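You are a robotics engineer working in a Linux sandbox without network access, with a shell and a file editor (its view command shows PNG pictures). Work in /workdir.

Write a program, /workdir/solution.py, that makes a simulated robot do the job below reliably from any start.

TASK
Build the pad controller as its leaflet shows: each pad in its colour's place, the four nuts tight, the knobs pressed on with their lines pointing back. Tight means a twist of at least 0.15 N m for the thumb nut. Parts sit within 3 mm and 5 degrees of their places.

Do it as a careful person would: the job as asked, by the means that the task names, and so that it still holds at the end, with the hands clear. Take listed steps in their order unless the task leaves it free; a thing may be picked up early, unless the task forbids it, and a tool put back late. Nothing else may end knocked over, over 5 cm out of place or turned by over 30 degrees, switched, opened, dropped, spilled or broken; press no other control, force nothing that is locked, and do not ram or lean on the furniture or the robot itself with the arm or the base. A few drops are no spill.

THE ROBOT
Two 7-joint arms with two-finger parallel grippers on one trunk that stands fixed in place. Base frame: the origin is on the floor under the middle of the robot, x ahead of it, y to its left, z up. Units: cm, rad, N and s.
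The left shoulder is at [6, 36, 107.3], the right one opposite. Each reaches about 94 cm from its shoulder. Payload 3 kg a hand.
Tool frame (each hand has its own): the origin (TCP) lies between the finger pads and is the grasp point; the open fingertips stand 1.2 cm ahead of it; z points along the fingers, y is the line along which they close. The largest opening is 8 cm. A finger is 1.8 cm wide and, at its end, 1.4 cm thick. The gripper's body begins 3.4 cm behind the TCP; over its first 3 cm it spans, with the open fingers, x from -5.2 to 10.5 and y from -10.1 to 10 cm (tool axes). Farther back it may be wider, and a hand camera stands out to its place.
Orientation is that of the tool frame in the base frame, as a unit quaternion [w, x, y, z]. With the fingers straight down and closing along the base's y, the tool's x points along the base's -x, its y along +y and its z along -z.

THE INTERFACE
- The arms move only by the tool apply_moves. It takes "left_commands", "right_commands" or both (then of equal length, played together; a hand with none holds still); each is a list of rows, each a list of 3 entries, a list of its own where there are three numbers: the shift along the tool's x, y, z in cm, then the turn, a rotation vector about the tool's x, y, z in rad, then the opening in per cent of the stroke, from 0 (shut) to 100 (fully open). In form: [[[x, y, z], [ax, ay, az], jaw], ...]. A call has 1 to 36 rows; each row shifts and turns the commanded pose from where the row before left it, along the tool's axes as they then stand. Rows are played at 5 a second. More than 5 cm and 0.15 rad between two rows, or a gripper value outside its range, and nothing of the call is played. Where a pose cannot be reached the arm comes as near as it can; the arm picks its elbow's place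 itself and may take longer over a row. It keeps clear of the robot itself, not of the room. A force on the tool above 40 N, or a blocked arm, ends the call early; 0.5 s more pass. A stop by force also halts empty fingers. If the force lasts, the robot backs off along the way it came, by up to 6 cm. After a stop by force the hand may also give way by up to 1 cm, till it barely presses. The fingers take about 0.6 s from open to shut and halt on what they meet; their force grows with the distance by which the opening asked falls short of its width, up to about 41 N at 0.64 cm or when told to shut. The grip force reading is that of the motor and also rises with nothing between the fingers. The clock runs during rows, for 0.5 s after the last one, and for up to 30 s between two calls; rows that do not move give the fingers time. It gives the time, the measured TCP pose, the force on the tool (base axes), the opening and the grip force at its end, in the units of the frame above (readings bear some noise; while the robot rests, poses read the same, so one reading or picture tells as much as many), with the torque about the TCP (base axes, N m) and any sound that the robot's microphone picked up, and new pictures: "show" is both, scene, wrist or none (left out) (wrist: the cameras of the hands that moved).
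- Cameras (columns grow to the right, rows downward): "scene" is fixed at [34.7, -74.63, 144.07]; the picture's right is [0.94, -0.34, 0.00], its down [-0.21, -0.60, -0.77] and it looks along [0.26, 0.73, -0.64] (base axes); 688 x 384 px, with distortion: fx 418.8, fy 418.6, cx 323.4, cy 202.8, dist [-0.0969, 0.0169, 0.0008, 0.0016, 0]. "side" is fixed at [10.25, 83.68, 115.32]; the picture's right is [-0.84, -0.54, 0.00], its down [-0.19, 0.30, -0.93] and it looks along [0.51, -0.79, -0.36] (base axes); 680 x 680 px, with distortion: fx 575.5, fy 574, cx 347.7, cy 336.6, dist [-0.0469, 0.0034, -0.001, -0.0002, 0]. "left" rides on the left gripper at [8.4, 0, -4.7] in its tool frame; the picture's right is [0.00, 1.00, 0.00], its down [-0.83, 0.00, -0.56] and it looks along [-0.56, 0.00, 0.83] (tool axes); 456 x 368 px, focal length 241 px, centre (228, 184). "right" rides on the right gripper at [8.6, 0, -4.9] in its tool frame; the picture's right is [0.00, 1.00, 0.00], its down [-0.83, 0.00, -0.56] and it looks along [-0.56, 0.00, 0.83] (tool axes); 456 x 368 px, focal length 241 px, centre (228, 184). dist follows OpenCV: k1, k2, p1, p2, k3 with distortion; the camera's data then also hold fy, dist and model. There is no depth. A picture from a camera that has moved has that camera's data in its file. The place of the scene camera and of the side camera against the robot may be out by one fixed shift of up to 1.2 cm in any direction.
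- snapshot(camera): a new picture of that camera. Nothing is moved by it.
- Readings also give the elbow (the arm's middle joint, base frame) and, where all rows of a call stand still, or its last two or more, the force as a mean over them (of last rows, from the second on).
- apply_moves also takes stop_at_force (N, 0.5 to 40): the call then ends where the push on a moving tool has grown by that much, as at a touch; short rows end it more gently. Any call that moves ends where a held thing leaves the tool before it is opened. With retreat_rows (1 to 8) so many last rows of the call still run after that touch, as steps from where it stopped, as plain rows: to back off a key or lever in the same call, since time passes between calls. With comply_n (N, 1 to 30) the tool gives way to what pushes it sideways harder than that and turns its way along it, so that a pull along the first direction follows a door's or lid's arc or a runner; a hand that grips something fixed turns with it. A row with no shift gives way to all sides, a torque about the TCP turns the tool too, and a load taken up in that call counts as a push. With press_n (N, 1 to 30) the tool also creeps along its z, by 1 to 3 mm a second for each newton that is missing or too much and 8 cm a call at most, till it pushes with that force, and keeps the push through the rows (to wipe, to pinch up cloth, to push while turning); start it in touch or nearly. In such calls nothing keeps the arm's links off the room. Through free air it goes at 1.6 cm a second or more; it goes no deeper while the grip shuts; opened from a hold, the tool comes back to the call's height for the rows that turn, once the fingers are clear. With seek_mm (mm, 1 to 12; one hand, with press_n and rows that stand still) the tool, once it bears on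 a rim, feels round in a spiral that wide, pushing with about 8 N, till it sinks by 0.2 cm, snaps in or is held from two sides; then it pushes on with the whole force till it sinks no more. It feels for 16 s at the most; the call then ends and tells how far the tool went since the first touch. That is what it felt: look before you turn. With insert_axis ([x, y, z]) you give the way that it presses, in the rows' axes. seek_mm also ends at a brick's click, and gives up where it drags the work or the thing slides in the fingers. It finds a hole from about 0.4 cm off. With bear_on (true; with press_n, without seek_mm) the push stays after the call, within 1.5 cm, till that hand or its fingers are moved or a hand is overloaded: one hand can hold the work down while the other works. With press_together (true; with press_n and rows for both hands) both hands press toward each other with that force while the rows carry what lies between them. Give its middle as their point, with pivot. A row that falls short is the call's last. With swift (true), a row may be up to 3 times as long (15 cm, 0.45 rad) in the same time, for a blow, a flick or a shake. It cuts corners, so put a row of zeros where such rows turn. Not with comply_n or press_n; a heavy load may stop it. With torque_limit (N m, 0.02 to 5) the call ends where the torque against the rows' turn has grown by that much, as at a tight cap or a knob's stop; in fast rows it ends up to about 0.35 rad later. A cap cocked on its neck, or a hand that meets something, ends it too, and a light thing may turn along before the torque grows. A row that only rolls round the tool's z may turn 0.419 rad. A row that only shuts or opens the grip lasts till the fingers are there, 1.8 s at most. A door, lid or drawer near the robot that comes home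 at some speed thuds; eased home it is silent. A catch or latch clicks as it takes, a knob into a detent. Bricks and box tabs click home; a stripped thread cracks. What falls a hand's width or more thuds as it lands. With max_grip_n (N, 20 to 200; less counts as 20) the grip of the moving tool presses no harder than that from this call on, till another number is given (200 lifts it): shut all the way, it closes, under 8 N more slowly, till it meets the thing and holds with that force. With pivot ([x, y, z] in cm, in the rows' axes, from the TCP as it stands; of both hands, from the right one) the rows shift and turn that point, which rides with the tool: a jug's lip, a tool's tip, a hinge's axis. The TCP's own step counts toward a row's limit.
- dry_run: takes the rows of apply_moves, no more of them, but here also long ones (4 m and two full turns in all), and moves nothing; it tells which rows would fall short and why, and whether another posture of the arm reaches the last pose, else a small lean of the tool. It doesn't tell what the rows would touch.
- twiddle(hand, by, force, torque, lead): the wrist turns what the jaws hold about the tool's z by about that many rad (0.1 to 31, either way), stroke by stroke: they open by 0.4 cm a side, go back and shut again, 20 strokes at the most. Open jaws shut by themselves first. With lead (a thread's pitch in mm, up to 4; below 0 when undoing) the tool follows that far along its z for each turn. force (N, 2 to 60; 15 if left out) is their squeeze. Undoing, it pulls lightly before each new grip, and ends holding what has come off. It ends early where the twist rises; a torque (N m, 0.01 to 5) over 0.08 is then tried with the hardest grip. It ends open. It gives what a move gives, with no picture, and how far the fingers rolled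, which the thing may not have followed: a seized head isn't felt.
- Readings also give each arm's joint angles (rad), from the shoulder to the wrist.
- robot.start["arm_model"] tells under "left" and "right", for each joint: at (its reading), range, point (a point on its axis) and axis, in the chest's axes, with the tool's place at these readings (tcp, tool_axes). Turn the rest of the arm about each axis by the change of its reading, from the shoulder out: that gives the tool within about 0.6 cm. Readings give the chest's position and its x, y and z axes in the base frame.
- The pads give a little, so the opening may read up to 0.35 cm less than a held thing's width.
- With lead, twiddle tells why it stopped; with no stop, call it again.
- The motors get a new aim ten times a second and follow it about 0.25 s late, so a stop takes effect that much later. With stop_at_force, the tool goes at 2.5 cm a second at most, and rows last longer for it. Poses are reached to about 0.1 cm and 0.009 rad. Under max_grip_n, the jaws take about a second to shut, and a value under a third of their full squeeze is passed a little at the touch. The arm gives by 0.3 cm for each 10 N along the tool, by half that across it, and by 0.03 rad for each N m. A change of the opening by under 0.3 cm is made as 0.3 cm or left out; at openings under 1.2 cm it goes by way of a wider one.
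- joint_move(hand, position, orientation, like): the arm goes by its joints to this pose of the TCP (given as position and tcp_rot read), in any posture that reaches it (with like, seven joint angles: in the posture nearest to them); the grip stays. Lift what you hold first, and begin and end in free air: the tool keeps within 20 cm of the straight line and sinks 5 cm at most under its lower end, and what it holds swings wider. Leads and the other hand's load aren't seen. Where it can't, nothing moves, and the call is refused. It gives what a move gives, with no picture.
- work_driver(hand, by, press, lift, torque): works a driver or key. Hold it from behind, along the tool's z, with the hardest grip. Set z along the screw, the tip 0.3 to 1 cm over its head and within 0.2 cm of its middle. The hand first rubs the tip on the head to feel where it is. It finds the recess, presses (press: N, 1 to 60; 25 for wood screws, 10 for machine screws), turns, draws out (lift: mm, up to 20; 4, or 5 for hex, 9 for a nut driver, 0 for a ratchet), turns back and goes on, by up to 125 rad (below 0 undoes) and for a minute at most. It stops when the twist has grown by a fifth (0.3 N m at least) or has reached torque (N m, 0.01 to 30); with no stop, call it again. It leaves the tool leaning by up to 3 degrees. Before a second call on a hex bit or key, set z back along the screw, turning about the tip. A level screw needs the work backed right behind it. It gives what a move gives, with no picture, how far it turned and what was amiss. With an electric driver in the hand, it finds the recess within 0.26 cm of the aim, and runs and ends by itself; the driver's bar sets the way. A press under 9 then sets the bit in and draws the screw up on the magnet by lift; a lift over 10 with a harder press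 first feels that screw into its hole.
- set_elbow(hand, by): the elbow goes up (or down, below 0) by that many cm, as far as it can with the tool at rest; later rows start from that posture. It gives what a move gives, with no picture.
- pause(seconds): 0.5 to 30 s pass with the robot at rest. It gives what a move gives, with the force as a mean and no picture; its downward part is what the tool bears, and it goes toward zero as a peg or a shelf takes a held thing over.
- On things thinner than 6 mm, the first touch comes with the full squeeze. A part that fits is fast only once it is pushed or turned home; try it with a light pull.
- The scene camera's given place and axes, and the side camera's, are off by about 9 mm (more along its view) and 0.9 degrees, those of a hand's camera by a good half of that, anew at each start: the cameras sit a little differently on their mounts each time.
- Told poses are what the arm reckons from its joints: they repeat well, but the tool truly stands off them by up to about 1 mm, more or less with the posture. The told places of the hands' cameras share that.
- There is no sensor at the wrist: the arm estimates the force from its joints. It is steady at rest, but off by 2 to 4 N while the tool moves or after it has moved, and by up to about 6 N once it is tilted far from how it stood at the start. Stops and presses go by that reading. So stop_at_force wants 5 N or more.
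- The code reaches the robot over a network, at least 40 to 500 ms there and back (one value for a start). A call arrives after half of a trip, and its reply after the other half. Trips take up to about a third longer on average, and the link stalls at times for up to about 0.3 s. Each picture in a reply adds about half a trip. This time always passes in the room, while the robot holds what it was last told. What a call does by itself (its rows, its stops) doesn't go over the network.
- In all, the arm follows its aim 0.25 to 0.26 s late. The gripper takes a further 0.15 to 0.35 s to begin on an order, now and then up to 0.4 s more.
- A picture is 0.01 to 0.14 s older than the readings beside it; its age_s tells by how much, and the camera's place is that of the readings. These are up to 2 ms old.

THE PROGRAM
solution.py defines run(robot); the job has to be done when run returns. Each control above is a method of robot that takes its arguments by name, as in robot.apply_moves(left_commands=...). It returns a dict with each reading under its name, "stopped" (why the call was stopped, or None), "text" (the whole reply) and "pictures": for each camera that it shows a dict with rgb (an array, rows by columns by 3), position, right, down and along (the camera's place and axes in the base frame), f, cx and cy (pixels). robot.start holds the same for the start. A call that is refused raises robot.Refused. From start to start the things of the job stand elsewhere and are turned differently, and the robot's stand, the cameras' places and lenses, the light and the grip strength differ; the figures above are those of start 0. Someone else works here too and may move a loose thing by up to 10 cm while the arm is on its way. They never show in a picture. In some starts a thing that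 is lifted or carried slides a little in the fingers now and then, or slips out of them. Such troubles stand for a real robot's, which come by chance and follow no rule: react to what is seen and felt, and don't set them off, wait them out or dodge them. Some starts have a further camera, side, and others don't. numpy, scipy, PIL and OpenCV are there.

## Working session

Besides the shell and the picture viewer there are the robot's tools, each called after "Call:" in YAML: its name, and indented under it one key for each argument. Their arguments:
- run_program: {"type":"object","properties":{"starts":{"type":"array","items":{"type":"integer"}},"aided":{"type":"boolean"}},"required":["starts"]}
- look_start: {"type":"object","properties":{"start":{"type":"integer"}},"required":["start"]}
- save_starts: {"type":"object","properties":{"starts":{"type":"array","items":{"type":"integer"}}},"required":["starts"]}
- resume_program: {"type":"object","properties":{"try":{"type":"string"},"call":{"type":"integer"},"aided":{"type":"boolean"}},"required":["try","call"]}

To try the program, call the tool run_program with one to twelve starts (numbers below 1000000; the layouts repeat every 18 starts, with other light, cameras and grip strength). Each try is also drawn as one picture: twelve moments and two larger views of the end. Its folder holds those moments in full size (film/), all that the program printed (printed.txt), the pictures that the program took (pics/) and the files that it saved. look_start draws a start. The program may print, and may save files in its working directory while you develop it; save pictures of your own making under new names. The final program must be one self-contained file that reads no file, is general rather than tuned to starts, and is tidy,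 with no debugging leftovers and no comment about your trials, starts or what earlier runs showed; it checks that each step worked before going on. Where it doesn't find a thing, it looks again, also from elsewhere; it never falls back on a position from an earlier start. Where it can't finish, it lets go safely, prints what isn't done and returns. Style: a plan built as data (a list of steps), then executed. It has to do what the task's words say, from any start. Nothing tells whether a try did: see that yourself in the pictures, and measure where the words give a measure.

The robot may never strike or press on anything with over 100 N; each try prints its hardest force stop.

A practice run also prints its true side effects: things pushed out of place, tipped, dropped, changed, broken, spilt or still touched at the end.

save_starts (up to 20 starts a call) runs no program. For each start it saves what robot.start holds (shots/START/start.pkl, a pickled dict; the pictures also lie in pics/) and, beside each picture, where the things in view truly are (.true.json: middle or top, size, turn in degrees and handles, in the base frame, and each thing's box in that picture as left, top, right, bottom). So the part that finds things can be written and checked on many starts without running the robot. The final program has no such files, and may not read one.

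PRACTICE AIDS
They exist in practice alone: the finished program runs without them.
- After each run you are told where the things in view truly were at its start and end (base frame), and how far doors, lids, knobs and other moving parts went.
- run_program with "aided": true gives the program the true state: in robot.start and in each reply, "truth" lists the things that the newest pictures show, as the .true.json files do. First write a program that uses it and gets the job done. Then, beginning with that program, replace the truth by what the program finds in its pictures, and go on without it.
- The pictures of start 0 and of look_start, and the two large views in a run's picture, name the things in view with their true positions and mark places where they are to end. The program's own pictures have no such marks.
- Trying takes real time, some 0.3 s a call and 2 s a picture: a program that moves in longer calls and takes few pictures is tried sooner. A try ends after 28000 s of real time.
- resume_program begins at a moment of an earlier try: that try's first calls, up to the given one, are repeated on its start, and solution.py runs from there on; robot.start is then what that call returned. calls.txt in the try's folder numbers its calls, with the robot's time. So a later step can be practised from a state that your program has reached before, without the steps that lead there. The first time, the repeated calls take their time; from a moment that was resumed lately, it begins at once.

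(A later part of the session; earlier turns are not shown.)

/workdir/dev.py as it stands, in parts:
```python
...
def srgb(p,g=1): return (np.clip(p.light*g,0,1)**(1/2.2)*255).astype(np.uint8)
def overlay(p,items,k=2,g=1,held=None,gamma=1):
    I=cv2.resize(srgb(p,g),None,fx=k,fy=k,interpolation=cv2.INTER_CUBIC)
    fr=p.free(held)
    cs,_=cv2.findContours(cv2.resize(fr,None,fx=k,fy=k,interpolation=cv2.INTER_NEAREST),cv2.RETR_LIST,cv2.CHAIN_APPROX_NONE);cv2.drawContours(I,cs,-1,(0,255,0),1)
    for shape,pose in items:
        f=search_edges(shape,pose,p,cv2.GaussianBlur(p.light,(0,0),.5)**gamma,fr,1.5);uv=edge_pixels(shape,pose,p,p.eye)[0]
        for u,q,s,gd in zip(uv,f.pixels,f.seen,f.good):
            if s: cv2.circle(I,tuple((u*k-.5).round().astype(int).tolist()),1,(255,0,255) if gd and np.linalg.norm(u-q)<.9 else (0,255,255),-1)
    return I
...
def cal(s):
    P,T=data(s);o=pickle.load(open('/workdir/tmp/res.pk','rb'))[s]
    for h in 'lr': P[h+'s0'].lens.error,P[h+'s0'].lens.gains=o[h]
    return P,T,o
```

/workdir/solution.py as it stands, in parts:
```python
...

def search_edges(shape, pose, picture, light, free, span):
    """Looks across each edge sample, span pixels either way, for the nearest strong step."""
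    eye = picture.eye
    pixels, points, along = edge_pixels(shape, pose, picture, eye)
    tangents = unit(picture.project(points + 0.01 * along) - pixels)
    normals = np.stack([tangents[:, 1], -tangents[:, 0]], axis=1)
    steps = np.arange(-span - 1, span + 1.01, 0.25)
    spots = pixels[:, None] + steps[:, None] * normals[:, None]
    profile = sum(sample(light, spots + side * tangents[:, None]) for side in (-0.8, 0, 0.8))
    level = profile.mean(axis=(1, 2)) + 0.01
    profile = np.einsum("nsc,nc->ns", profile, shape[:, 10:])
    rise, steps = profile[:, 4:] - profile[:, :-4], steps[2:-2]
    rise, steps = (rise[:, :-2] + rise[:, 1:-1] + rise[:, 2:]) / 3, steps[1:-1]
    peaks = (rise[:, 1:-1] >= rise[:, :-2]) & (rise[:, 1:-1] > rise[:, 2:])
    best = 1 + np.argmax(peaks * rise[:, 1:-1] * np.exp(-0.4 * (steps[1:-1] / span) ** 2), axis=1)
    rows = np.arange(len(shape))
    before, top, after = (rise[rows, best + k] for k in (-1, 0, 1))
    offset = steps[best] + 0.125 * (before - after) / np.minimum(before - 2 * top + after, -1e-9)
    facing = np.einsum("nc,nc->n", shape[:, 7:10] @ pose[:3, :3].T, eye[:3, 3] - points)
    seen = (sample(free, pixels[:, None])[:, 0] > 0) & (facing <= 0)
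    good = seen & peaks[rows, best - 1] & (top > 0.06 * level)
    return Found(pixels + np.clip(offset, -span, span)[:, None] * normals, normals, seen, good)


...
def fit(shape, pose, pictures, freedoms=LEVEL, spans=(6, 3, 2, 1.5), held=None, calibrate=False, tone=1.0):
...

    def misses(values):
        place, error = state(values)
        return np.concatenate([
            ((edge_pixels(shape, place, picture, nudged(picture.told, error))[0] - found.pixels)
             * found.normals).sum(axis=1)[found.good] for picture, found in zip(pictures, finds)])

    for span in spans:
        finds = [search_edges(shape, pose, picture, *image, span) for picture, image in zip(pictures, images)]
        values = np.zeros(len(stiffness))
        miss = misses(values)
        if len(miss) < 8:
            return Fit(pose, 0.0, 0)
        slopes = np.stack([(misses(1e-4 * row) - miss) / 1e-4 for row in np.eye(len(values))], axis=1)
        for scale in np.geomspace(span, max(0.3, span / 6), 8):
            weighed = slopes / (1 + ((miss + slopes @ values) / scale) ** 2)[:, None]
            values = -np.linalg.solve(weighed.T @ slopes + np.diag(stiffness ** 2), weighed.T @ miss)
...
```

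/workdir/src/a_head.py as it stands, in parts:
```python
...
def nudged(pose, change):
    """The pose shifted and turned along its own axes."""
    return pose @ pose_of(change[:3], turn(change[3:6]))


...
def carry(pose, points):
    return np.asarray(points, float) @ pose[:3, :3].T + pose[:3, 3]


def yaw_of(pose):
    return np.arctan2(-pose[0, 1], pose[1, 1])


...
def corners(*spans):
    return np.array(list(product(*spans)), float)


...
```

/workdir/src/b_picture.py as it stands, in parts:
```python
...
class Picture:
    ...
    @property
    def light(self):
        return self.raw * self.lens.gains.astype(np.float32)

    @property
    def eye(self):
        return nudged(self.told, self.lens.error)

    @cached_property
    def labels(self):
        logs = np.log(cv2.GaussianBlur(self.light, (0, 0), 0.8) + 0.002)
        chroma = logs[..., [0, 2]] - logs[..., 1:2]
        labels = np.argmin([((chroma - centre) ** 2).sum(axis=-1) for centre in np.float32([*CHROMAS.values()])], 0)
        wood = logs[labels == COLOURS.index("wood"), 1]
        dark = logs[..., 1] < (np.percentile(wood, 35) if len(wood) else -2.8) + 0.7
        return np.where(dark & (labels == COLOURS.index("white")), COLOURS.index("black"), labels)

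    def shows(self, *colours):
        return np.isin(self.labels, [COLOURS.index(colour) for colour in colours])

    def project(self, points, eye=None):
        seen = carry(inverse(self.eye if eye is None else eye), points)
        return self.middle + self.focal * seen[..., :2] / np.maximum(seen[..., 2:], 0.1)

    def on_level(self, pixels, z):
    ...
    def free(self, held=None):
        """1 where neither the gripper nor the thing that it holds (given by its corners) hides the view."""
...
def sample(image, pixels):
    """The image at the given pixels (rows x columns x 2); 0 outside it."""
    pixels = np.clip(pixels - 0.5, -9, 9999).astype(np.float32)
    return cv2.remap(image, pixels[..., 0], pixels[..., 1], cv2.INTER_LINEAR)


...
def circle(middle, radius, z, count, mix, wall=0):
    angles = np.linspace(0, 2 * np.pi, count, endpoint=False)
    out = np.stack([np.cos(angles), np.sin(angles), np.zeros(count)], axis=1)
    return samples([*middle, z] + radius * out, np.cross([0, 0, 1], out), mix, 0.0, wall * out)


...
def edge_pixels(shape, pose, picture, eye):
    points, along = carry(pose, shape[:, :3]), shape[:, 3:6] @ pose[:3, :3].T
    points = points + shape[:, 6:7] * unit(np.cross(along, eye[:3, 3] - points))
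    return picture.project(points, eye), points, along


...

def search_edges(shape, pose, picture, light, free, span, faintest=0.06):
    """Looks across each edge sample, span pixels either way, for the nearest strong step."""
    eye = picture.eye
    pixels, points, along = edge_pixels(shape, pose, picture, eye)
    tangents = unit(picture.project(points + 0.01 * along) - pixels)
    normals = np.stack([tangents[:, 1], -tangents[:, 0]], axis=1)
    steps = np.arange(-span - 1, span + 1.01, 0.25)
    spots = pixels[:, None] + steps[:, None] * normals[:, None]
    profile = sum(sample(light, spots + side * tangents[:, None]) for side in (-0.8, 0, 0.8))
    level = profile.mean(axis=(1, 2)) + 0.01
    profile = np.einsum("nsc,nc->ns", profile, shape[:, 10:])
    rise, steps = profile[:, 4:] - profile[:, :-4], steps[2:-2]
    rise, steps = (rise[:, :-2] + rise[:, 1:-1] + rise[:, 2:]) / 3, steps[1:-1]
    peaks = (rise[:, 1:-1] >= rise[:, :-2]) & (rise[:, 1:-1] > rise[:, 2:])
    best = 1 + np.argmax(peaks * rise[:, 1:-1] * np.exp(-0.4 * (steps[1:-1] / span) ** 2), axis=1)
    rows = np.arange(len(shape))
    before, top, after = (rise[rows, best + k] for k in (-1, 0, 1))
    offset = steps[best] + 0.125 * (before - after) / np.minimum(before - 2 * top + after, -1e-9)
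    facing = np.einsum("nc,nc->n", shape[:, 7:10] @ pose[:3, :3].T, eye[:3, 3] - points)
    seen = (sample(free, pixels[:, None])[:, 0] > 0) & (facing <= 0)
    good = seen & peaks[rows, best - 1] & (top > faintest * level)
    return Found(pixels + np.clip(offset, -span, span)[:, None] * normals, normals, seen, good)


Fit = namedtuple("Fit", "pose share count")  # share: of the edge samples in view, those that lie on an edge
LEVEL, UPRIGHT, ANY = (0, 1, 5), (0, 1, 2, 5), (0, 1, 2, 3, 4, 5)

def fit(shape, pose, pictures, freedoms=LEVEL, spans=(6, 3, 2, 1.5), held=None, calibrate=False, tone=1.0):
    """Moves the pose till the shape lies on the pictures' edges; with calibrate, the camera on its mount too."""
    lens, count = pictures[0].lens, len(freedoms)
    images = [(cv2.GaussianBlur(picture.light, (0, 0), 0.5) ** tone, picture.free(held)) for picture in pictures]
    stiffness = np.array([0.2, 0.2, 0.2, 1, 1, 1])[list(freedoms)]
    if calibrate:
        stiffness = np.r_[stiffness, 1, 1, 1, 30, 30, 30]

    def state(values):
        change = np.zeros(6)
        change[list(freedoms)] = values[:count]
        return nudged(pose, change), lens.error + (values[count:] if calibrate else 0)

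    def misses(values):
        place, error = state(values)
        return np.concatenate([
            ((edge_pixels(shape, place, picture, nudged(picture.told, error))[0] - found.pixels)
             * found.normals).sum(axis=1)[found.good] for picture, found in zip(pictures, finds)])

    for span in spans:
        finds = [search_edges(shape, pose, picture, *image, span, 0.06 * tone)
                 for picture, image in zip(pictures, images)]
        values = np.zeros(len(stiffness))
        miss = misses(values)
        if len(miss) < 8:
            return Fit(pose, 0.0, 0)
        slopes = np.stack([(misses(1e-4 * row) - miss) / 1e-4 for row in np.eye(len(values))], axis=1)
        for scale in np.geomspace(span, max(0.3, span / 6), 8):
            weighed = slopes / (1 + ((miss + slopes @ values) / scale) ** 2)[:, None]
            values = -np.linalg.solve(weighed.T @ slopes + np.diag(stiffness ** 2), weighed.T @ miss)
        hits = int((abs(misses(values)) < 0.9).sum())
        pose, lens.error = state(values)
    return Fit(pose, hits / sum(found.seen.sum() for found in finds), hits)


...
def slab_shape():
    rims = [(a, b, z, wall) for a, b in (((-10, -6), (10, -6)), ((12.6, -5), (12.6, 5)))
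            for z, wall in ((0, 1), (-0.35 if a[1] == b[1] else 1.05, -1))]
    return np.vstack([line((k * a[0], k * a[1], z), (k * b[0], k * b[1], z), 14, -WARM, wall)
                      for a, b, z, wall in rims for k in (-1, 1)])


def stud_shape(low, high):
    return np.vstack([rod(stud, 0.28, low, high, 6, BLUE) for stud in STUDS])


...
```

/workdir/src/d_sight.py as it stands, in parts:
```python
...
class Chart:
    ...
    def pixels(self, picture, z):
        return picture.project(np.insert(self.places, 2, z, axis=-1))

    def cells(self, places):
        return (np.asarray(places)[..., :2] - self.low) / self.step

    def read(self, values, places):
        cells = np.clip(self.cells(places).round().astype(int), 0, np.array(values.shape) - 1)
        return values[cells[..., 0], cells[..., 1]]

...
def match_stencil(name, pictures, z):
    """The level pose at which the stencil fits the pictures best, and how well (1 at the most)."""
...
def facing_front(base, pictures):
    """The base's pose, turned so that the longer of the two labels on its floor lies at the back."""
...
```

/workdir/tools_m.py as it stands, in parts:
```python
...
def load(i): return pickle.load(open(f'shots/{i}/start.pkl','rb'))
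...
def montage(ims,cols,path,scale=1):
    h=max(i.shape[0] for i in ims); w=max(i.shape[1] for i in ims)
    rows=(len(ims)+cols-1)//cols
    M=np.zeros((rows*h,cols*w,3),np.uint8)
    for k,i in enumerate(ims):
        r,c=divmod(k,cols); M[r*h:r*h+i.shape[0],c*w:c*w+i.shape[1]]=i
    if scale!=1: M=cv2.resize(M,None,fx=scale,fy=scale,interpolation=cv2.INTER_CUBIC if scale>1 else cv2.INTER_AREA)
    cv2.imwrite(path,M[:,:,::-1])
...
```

View /workdir/tmp/m1.png

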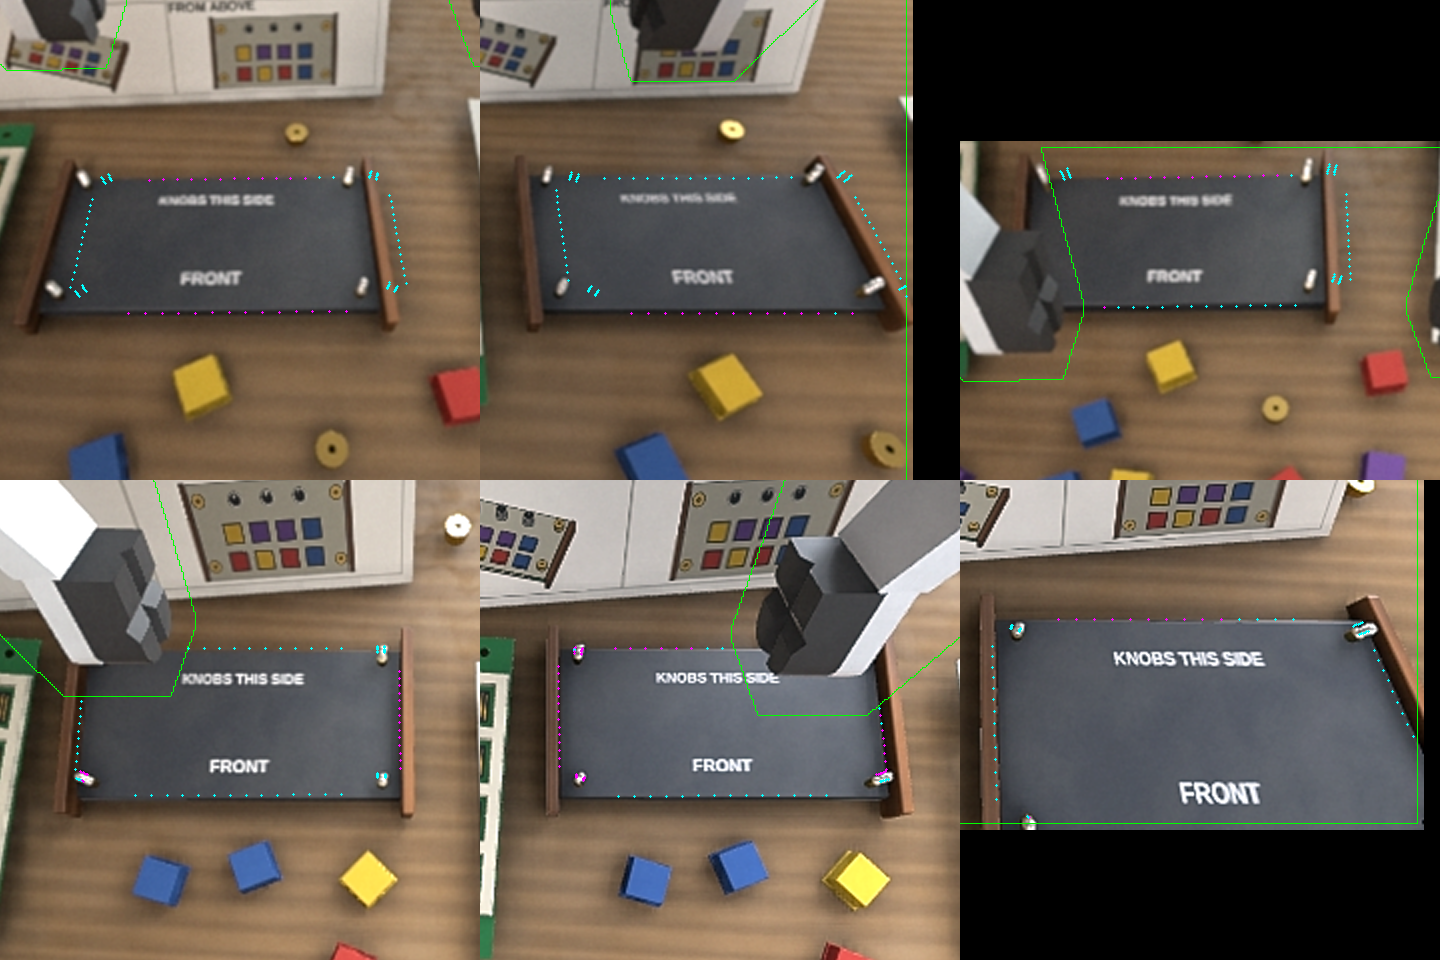

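```bash
cd /workdir; python - <<'E'
s=open('/workdir/src/b_picture.py').read()
s=s.replace("light, free, span, faintest=0.06):","light, free, span):").replace("(top > faintest * level)","(top > 0.06 * level)")
s=s.replace("""finds = [search_edges(shape, pose, picture, *image, span, 0.06 * tone)
                 for picture, image in zip(pictures, images)]""","finds = [search_edges(shape, pose, picture, *image, span) for picture, image in zip(pictures, images)]")
s=s.replace("calibrate=False, tone=1.0):","calibrate=False, tone=np.asarray):")
s=s.replace("(cv2.GaussianBlur(picture.light, (0, 0), 0.5) ** tone, picture.free(held))","(tone(cv2.GaussianBlur(picture.light, (0, 0), 0.5)), picture.free(held))")
s=s.replace('''Fit = namedtuple(''','''def hues(light):
    """A picture without its shading."""
    return light / (light.mean(axis=-1, keepdims=True) + 0.002)


def dimmed(light):
    """A picture in which glints count for little."""
    return light ** 0.2


Fit = namedtuple(''')
open('/workdir/src/b_picture.py','w').write(s)
s=open('/workdir/dev.py').read()
s=s.replace("cv2.GaussianBlur(p.light,(0,0),.5)**gamma","gamma(cv2.GaussianBlur(p.light,(0,0),.5))").replace("gamma=1","gamma=np.asarray")
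open('/workdir/dev.py','w').write(s)
E
cat > t1.py <<'E'
from dev import *
res=pickle.load(open('tmp/res.pk','rb'))
for s in range(18,36):
    P,T,o=cal(s);al=[P[h+t] for h in 'lr' for t in ('s0','s1','s2','s3','c0')]
    C,sc=match_stencil('base',al,75.6)
    f=fit(slab_shape(),C,al,LEVEL,(6,4,3,2),tone=hues);C2,lead=facing_front(f.pose,al)
    out=''
    for h in 'lr':
        pp=[P[h+t] for t in ('s1','s2','c0')]
        f1=fit(slab_shape(),C2,pp,LEVEL,(3,2),tone=hues)
        g=fit(stud_shape(1,2.1),f1.pose,pp,LEVEL,(3,2,1.5),tone=dimmed)
        out+=f' | {f1.pose[:2,3].round(2)} {f1.share:.2f} {(g.pose-f1.pose)[:2,3].round(2)} {g.share:.2f}'
    res[s]['base']=C2
    print(s%18,f'{sc:.2f} {f.share:.2f} {lead:.1f}',C2[:2,3].round(2),np.degrees(yaw_of(C2)).round(1),out)
pickle.dump(res,open('tmp/res.pk','wb'))
E
python t1.py
```

```text
0 0.79 0.39 4.8 [73.55  8.1 ] -89.1  | [73.47  8.03] 0.67 [0.02 0.08] 0.90 | [73.3   8.29] 0.78 [ 0.17 -0.13] 1.00
1 0.81 0.43 4.1 [68.38 -6.95] -90.1  | [68.44 -7.05] 0.68 [0.2  0.04] 0.95 | [68.36 -7.02] 0.65 [0.12 0.02] 1.00
2 0.81 0.27 3.0 [ 63.5  -11.87] -90.4  | [ 63.63 -11.91] 0.66 [ 0.17 -0.05] 0.93 | [ 63.53 -11.93] 0.79 [-0.04 -0.04] 0.93
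3 0.82 0.59 3.0 [63.53 -1.96] -89.6  | [63.52 -2.01] 0.86 [-0.    0.07] 1.00 | [63.56 -1.89] 0.74 [-0.01 -0.09] 0.79
4 0.79 0.50 4.4 [78.59  2.99] -89.7  | [78.32  3.01] 0.63 [0.12 0.07] 0.94 | [78.2   3.21] 0.79 [ 0.23 -0.17] 0.82
5 0.79 0.45 3.6 [78.43  7.94] -89.8  | [78.34  7.94] 0.77 [0.13 0.04] 0.94 | [78.19  8.23] 0.64 [ 0.17 -0.15] 0.85
6 0.77 0.35 3.0 [78.1   2.92] -90.5  | [78.42  2.98] 0.75 [0.05 0.07] 0.92 | [78.31  3.08] 0.78 [ 0.18 -0.15] 0.99
7 0.80 0.42 4.5 [78.44  2.98] -89.8  | [78.42  2.95] 0.72 [0.08 0.05] 0.84 | [78.39  3.07] 0.80 [ 0.14 -0.18] 1.00
8 0.82 0.45 4.6 [73.37 -6.93] -90.0  | [73.33 -6.95] 0.83 [ 0.16 -0.09] 0.89 | [73.45 -7.03] 0.79 [ 0.1  -0.05] 0.97
9 0.80 0.41 4.2 [73.46 -7.  ] -89.6  | [73.34 -7.  ] 0.82 [0.19 0.02] 0.95 | [73.23 -6.92] 0.77 [ 0.16 -0.06] 0.88
10 0.82 0.45 4.6 [68.64  3.01] -89.4  | [68.45  3.02] 0.74 [0.14 0.09] 1.00 | [68.33  3.12] 0.82 [ 0.19 -0.12] 1.00
11 0.77 0.53 3.9 [73.43 -6.99] -89.9  | [73.31 -6.97] 0.76 [0.15 0.03] 0.88 | [73.37 -6.93] 0.85 [ 0.12 -0.08] 0.94
12 0.76 0.48 3.4 [73.06  3.02] -90.2  | [73.38  3.  ] 0.77 [0.13 0.07] 0.97 | [73.32  3.06] 0.73 [ 0.21 -0.08] 0.97
13 0.82 0.17 4.3 [63.63 -1.6 ] -89.0  | [63.53 -1.98] 0.65 [0.05 0.02] 1.00 | [63.34 -1.92] 0.67 [ 0.05 -0.12] 0.94
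14 0.81 0.33 2.9 [68.75 -1.84] -88.9  | [68.45 -2.1 ] 0.62 [0.25 0.05] 0.81 | [68.31 -1.98] 0.72 [ 0.16 -0.12] 0.95
15 0.80 0.27 3.2 [ 78.08 -12.07] -89.9  | [ 78.43 -12.01] 0.75 [0.12 0.  ] 0.87 | [ 78.42 -11.96] 0.48 [ 0.04 -0.12] 0.92
16 0.80 0.29 2.9 [68.4   3.01] -90.7  | [68.36  2.94] 0.63 [0.17 0.06] 0.75 | [68.44  2.98] 0.61 [ 0.19 -0.08] 0.93
17 0.80 0.24 2.0 [78.3  -8.22] -89.7  | [78.42 -8.25] 0.24 [0. 0.] 0.00 | [78.26 -7.96] 0.51 [0.09 0.29] 0.37
```

```bash
cd /workdir; python - <<'E'
s=open('/workdir/src/b_picture.py').read()
s=s.replace("return nudged(pose, change), lens.error + (values[count:] if calibrate else 0)","return nudged(pose, change), values[count:] if calibrate else 0")
s=s.replace("""        place, error = state(values)
        return np.concatenate([
            ((edge_pixels(shape, place, picture, nudged(picture.told, error))[0] - found.pixels)
""","""        place, drift = state(values)
        return np.concatenate([
            ((edge_pixels(shape, place, picture, nudged(picture.told, picture.lens.error + drift))[0] - found.pixels)
""")
s=s.replace("        pose, lens.error = state(values)\n","        pose, drift = state(values)\n        pictures[0].lens.error = pictures[0].lens.error + drift\n")
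s=s.replace("    lens, count = pictures[0].lens, len(freedoms)\n","    count = len(freedoms)\n")
s=s.replace("-0.35 if a[1]","-0.6 if a[1]")
open('/workdir/src/b_picture.py','w').write(s)
E
python t1.py
```

```text
0 0.79 0.59 4.7 [73.45  8.19] -89.9  | [73.48  8.04] 0.75 [0.01 0.08] 0.90 | [73.35  8.29] 0.88 [ 0.13 -0.13] 1.00
1 0.81 0.72 4.2 [68.46 -7.02] -90.1  | [68.48 -7.05] 0.70 [0.16 0.04] 0.95 | [68.45 -7.03] 0.65 [0.03 0.03] 1.00
2 0.81 0.71 3.0 [ 63.56 -11.9 ] -89.9  | [ 63.66 -11.91] 0.67 [ 0.13 -0.05] 0.93 | [ 63.52 -11.93] 0.84 [-0.04 -0.04] 0.92
3 0.82 0.80 3.0 [63.54 -1.96] -89.8  | [63.5  -2.01] 0.86 [0.02 0.07] 1.00 | [63.55 -1.9 ] 0.74 [ 0.   -0.09] 0.80
4 0.79 0.66 4.2 [78.31  3.13] -90.2  | [78.36  3.01] 0.80 [0.08 0.07] 0.94 | [78.26  3.21] 0.84 [ 0.18 -0.18] 0.85
5 0.79 0.69 3.6 [78.35  7.97] -90.2  | [78.36  7.94] 0.93 [0.11 0.04] 0.95 | [78.28  8.23] 0.69 [ 0.08 -0.15] 0.83
6 0.77 0.82 3.4 [78.37  3.03] -90.0  | [78.4   2.97] 0.77 [0.07 0.07] 0.91 | [78.36  3.08] 0.78 [ 0.13 -0.15] 0.99
7 0.80 0.78 4.5 [78.42  3.04] -90.0  | [78.43  2.95] 0.78 [0.07 0.05] 0.84 | [78.41  3.07] 0.84 [ 0.12 -0.18] 1.00
8 0.82 0.85 4.6 [73.46 -6.96] -89.8  | [73.34 -6.95] 0.88 [ 0.15 -0.09] 0.89 | [73.47 -7.03] 0.84 [ 0.07 -0.05] 0.97
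9 0.80 0.77 4.2 [73.34 -6.95] -90.0  | [73.38 -7.  ] 0.92 [0.16 0.02] 0.95 | [73.29 -6.92] 0.84 [ 0.1  -0.06] 0.90
10 0.82 0.77 4.7 [68.47  3.07] -90.0  | [68.48  3.03] 0.77 [0.11 0.09] 1.00 | [68.39  3.12] 0.85 [ 0.13 -0.12] 1.00
11 0.77 0.83 3.9 [73.4  -6.95] -89.9  | [73.36 -6.97] 0.76 [0.1  0.03] 0.88 | [73.41 -6.93] 0.98 [ 0.09 -0.08] 0.94
12 0.76 0.81 3.8 [73.37  3.02] -90.0  | [73.4  3. ] 0.88 [0.11 0.07] 0.97 | [73.35  3.06] 0.75 [ 0.18 -0.08] 0.97
13 0.82 0.67 4.7 [63.42 -1.94] -90.3  | [63.54 -1.97] 0.67 [0.04 0.01] 1.00 | [63.36 -1.95] 0.71 [ 0.03 -0.1 ] 0.94
14 0.81 0.65 3.1 [68.43 -2.  ] -90.2  | [68.47 -2.09] 0.65 [0.22 0.05] 0.82 | [68.35 -1.98] 0.74 [ 0.11 -0.12] 0.95
15 0.80 0.71 4.4 [ 78.46 -11.98] -90.0  | [ 78.47 -12.01] 0.84 [ 0.08 -0.  ] 0.87 | [ 78.44 -11.95] 0.65 [ 0.02 -0.13] 0.90
16 0.80 0.60 3.0 [68.45  2.97] -90.2  | [68.4   2.94] 0.67 [0.12 0.07] 0.75 | [68.47  2.98] 0.65 [ 0.16 -0.08] 0.93
17 0.80 0.84 4.4 [78.37 -6.85] -89.8  | [78.51 -6.84] 0.91 [0.1  0.09] 0.94 | [78.31 -6.89] 0.97 [ 0.2  -0.05] 0.92
```

```bash
cd /workdir; ls runs/020_start30/ runs/020_start30/film | head -40; python - <<'E'
import cv2,numpy as np,glob
fs=sorted(glob.glob('/workdir/runs/020_start30/film/*'))
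ims=[cv2.imread(f) for f in fs]
print([i.shape for i in ims][:3],len(ims))
s=cv2.imread('/workdir/start0/pics/000_side.png')
h=500
sel=[s]+[ims[k] for k in (4,5,9,10)]
sel=[cv2.resize(i,None,fx=h/i.shape[0],fy=h/i.shape[0]) for i in sel]
a=np.hstack(sel[:2]);b=np.hstack(sel[2:4]);w=max(a.shape[1],b.shape[1])
cv2.imwrite('/workdir/tmp/m1.png',np.vstack([np.pad(x,((0,0),(0,w-x.shape[1]),(0,0))) for x in (a,b)]))
E
```

```text
runs/020_start30/:
calls.txt
film
film.png
lc0.pk
lc1.pk
lc2.pk
lc3.pk
ls0.pk
ls1.pk
ls2.pk
ls3.pk
pics
printed.txt
rc0.pk
rc1.pk
rc2.pk
rc3.pk
rs0.pk
rs1.pk
rs2.pk
rs3.pk
solution.py
truth.pk

runs/020_start30/film:
00_0s.png
01_6s.png
02_12s.png
03_19s.png
04_24s.png
05_32s.png
06_37s.png
07_43s.png
08_50s.png
09_56s.png
10_64s.png
11_67s.png
[(400, 640, 3), (400, 640, 3), (400, 640, 3)] 12
```

View /workdir/tmp/m1.png

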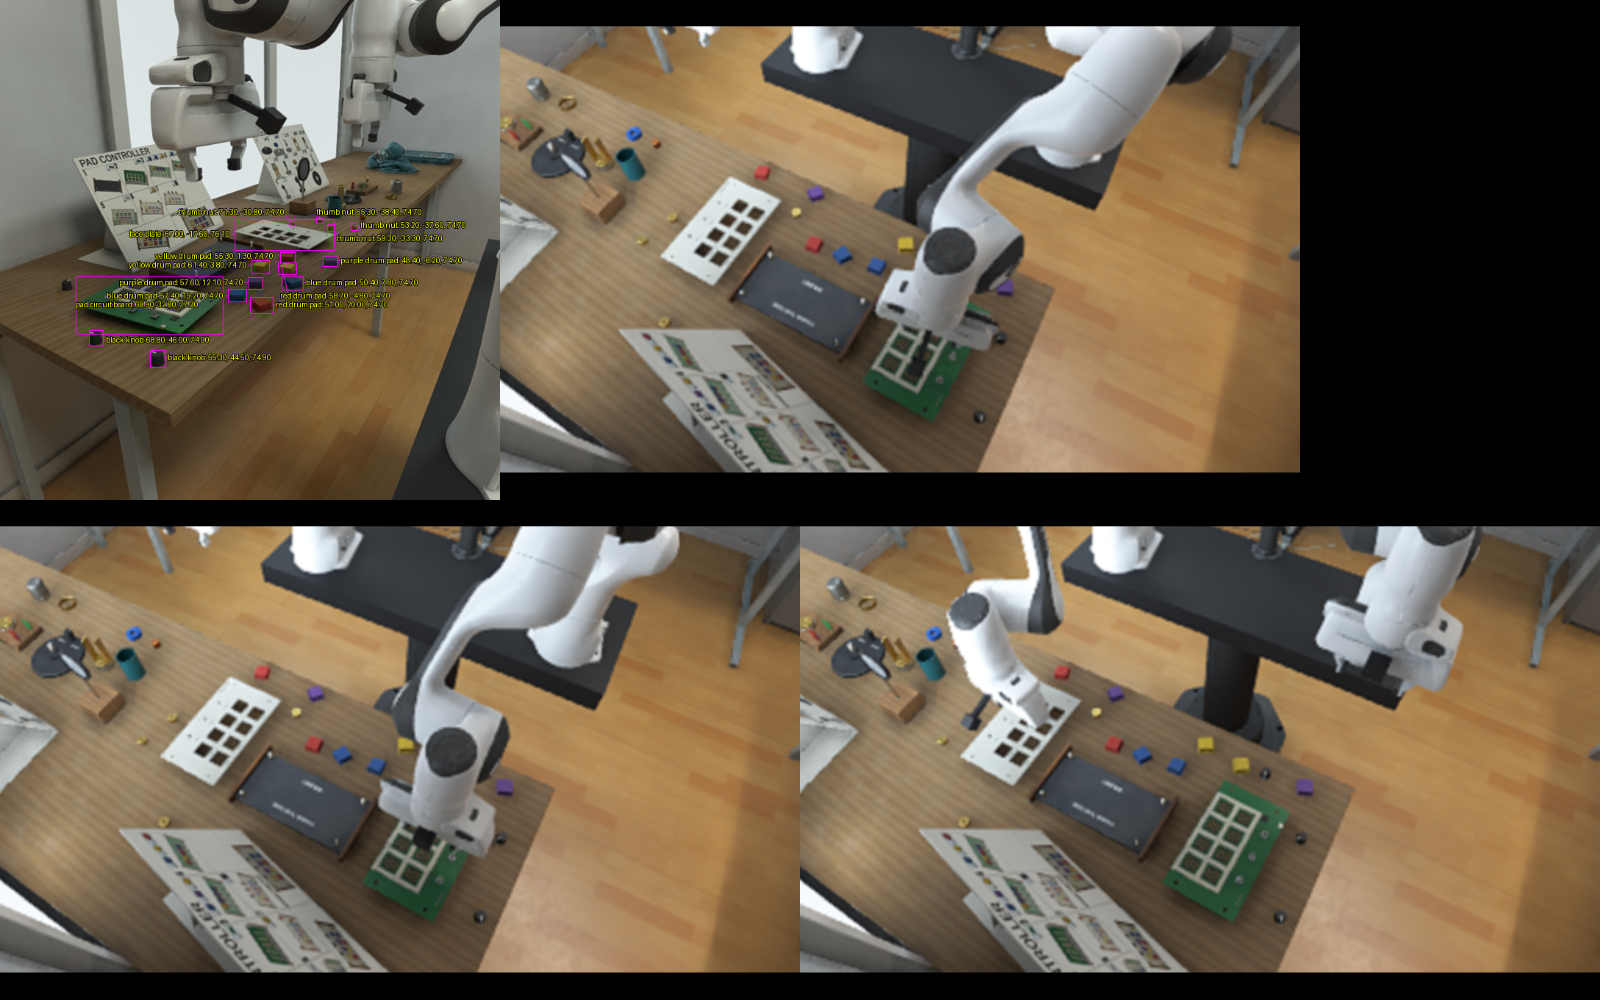

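```bash
cd /workdir; python - <<'E'
s=open('/workdir/src/b_picture.py').read()
s=s.replace('''    def project(self, points, eye=None):''','''    @cached_property
    def bare(self):
        """Where the table's own wood shows; other woods are redder."""
        logs = np.log(cv2.GaussianBlur(self.light, (0, 0), 1.5) + 0.002)
        hue = logs @ np.float32([1, -1.7, 0.7])
        wood = self.shows("wood", "brass")
        return wood & (abs(hue - (np.median(hue[wood]) if wood.any() else 0)) < 0.11)

    def project(self, points, eye=None):''')
open('/workdir/src/b_picture.py','w').write(s)
E
cat > t3.py <<'E'
from dev import *
LEV=[2.4,3.2,4.2,5.5,8,12,17,23]
def carve(pics,lows,table=74):
    tall=np.full(BENCH.places.shape[:2],30.)
    for p in pics:
        th=np.uint8(p.bare)
        for pts in lows: cv2.fillConvexPoly(th,cv2.convexHull(p.project(pts).clip(-3000,3000).astype(np.int32)),1)
        th=cv2.erode(cv2.morphologyEx(th,cv2.MORPH_CLOSE,np.ones((3,3),np.uint8)),np.ones((3,3),np.uint8))*p.free()
        for h in LEV:
            if p.eye[2,3]>table+h+3:
                m=sample(th,BENCH.pixels(p,table+h))>0;tall[m]=np.minimum(tall[m],h)
    return tall
ims=[]
for s in (20,23,30,33,35,31):
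    P,T,o=cal(s)
    lows=[carry(o[n],corners((-a,a),(-b,b),z)) for n,a,b,z in (('board',12.7,7.6,(-2.2,.5)),('plate',12.7,7.6,(-2.2,0)),('base',13.7,7.6,(-1.6,1.2)))]
    tall=carve(P.values(),lows)
    I=cv2.applyColorMap(np.uint8(np.searchsorted(LEV+[30],tall)*31),cv2.COLORMAP_JET)[...,::-1].copy()
    I=cv2.resize(I,None,fx=2,fy=2,interpolation=cv2.INTER_NEAREST)
    for t in T:
        c=BENCH.cells(t['centre'])*2;cv2.circle(I,(int(c[1]),int(c[0])),4,(255,255,255),1)
    ims.append(I[::-1,::-1])
montage(ims,2,'tmp/m1.png',1.2)
E
python t3.py
```

```text
(no output)
```

View /workdir/tmp/m1.png

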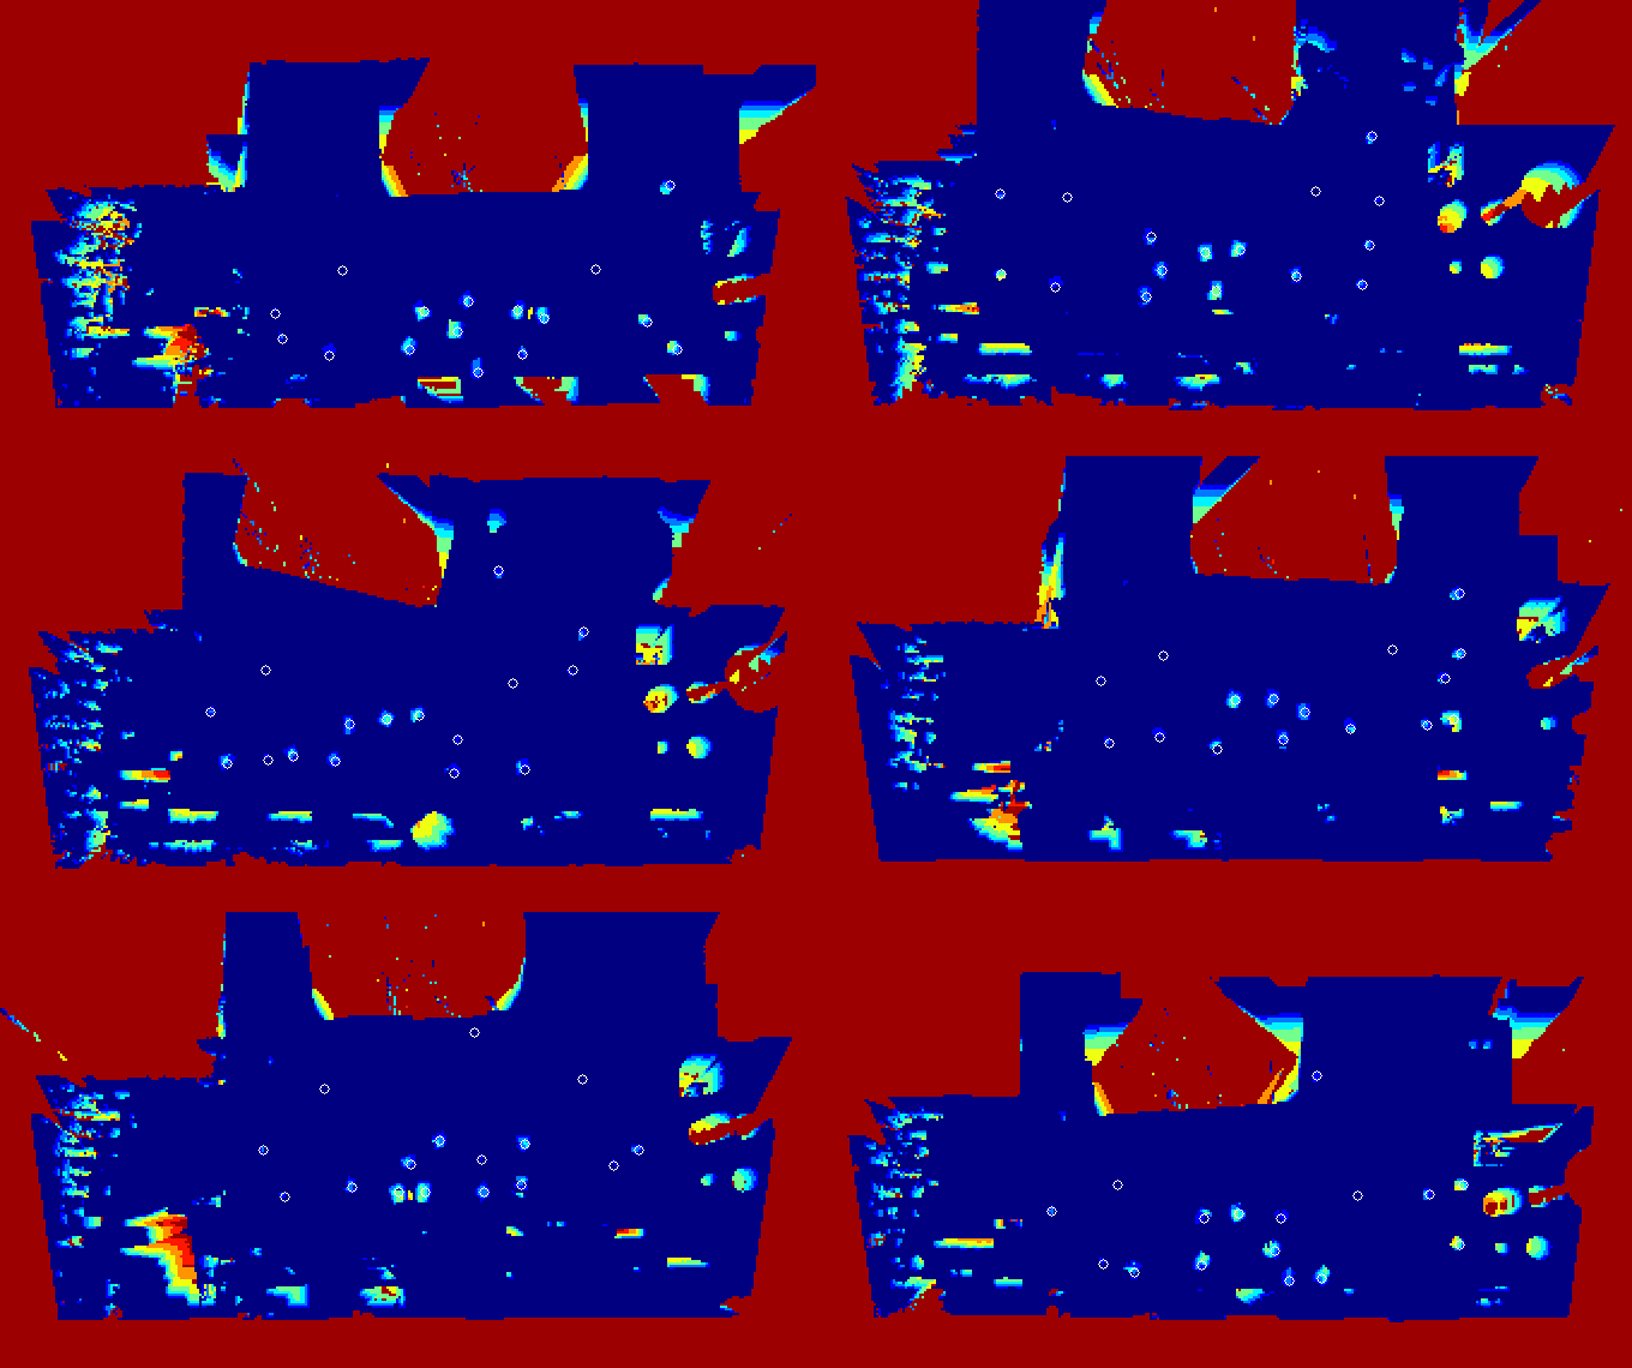

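```bash
cd /workdir; cat > t4.py <<'E'
from dev import *
ims=[]
for s,t in ((20,'rs0'),(20,'rs3'),(20,'ls0'),(35,'ls0')):
    P,T,o=cal(s);p=P[t]
    logs=np.log(cv2.GaussianBlur(p.light,(0,0),2.5)+.002);hue=logs@np.float32([1,-1.7,.7]);w=p.shows('wood','brass')
    hue=hue-np.median(hue[w])
    ims+=[srgb(p,2)[::-1,::-1],(cv2.applyColorMap(np.uint8(np.clip(128+hue*128/.3,0,255)),cv2.COLORMAP_JET)[...,::-1]*w[...,None])[::-1,::-1]]
montage(ims,4,'tmp/m1.png',.9)
E
python t4.py
```

```text
(no output)
```

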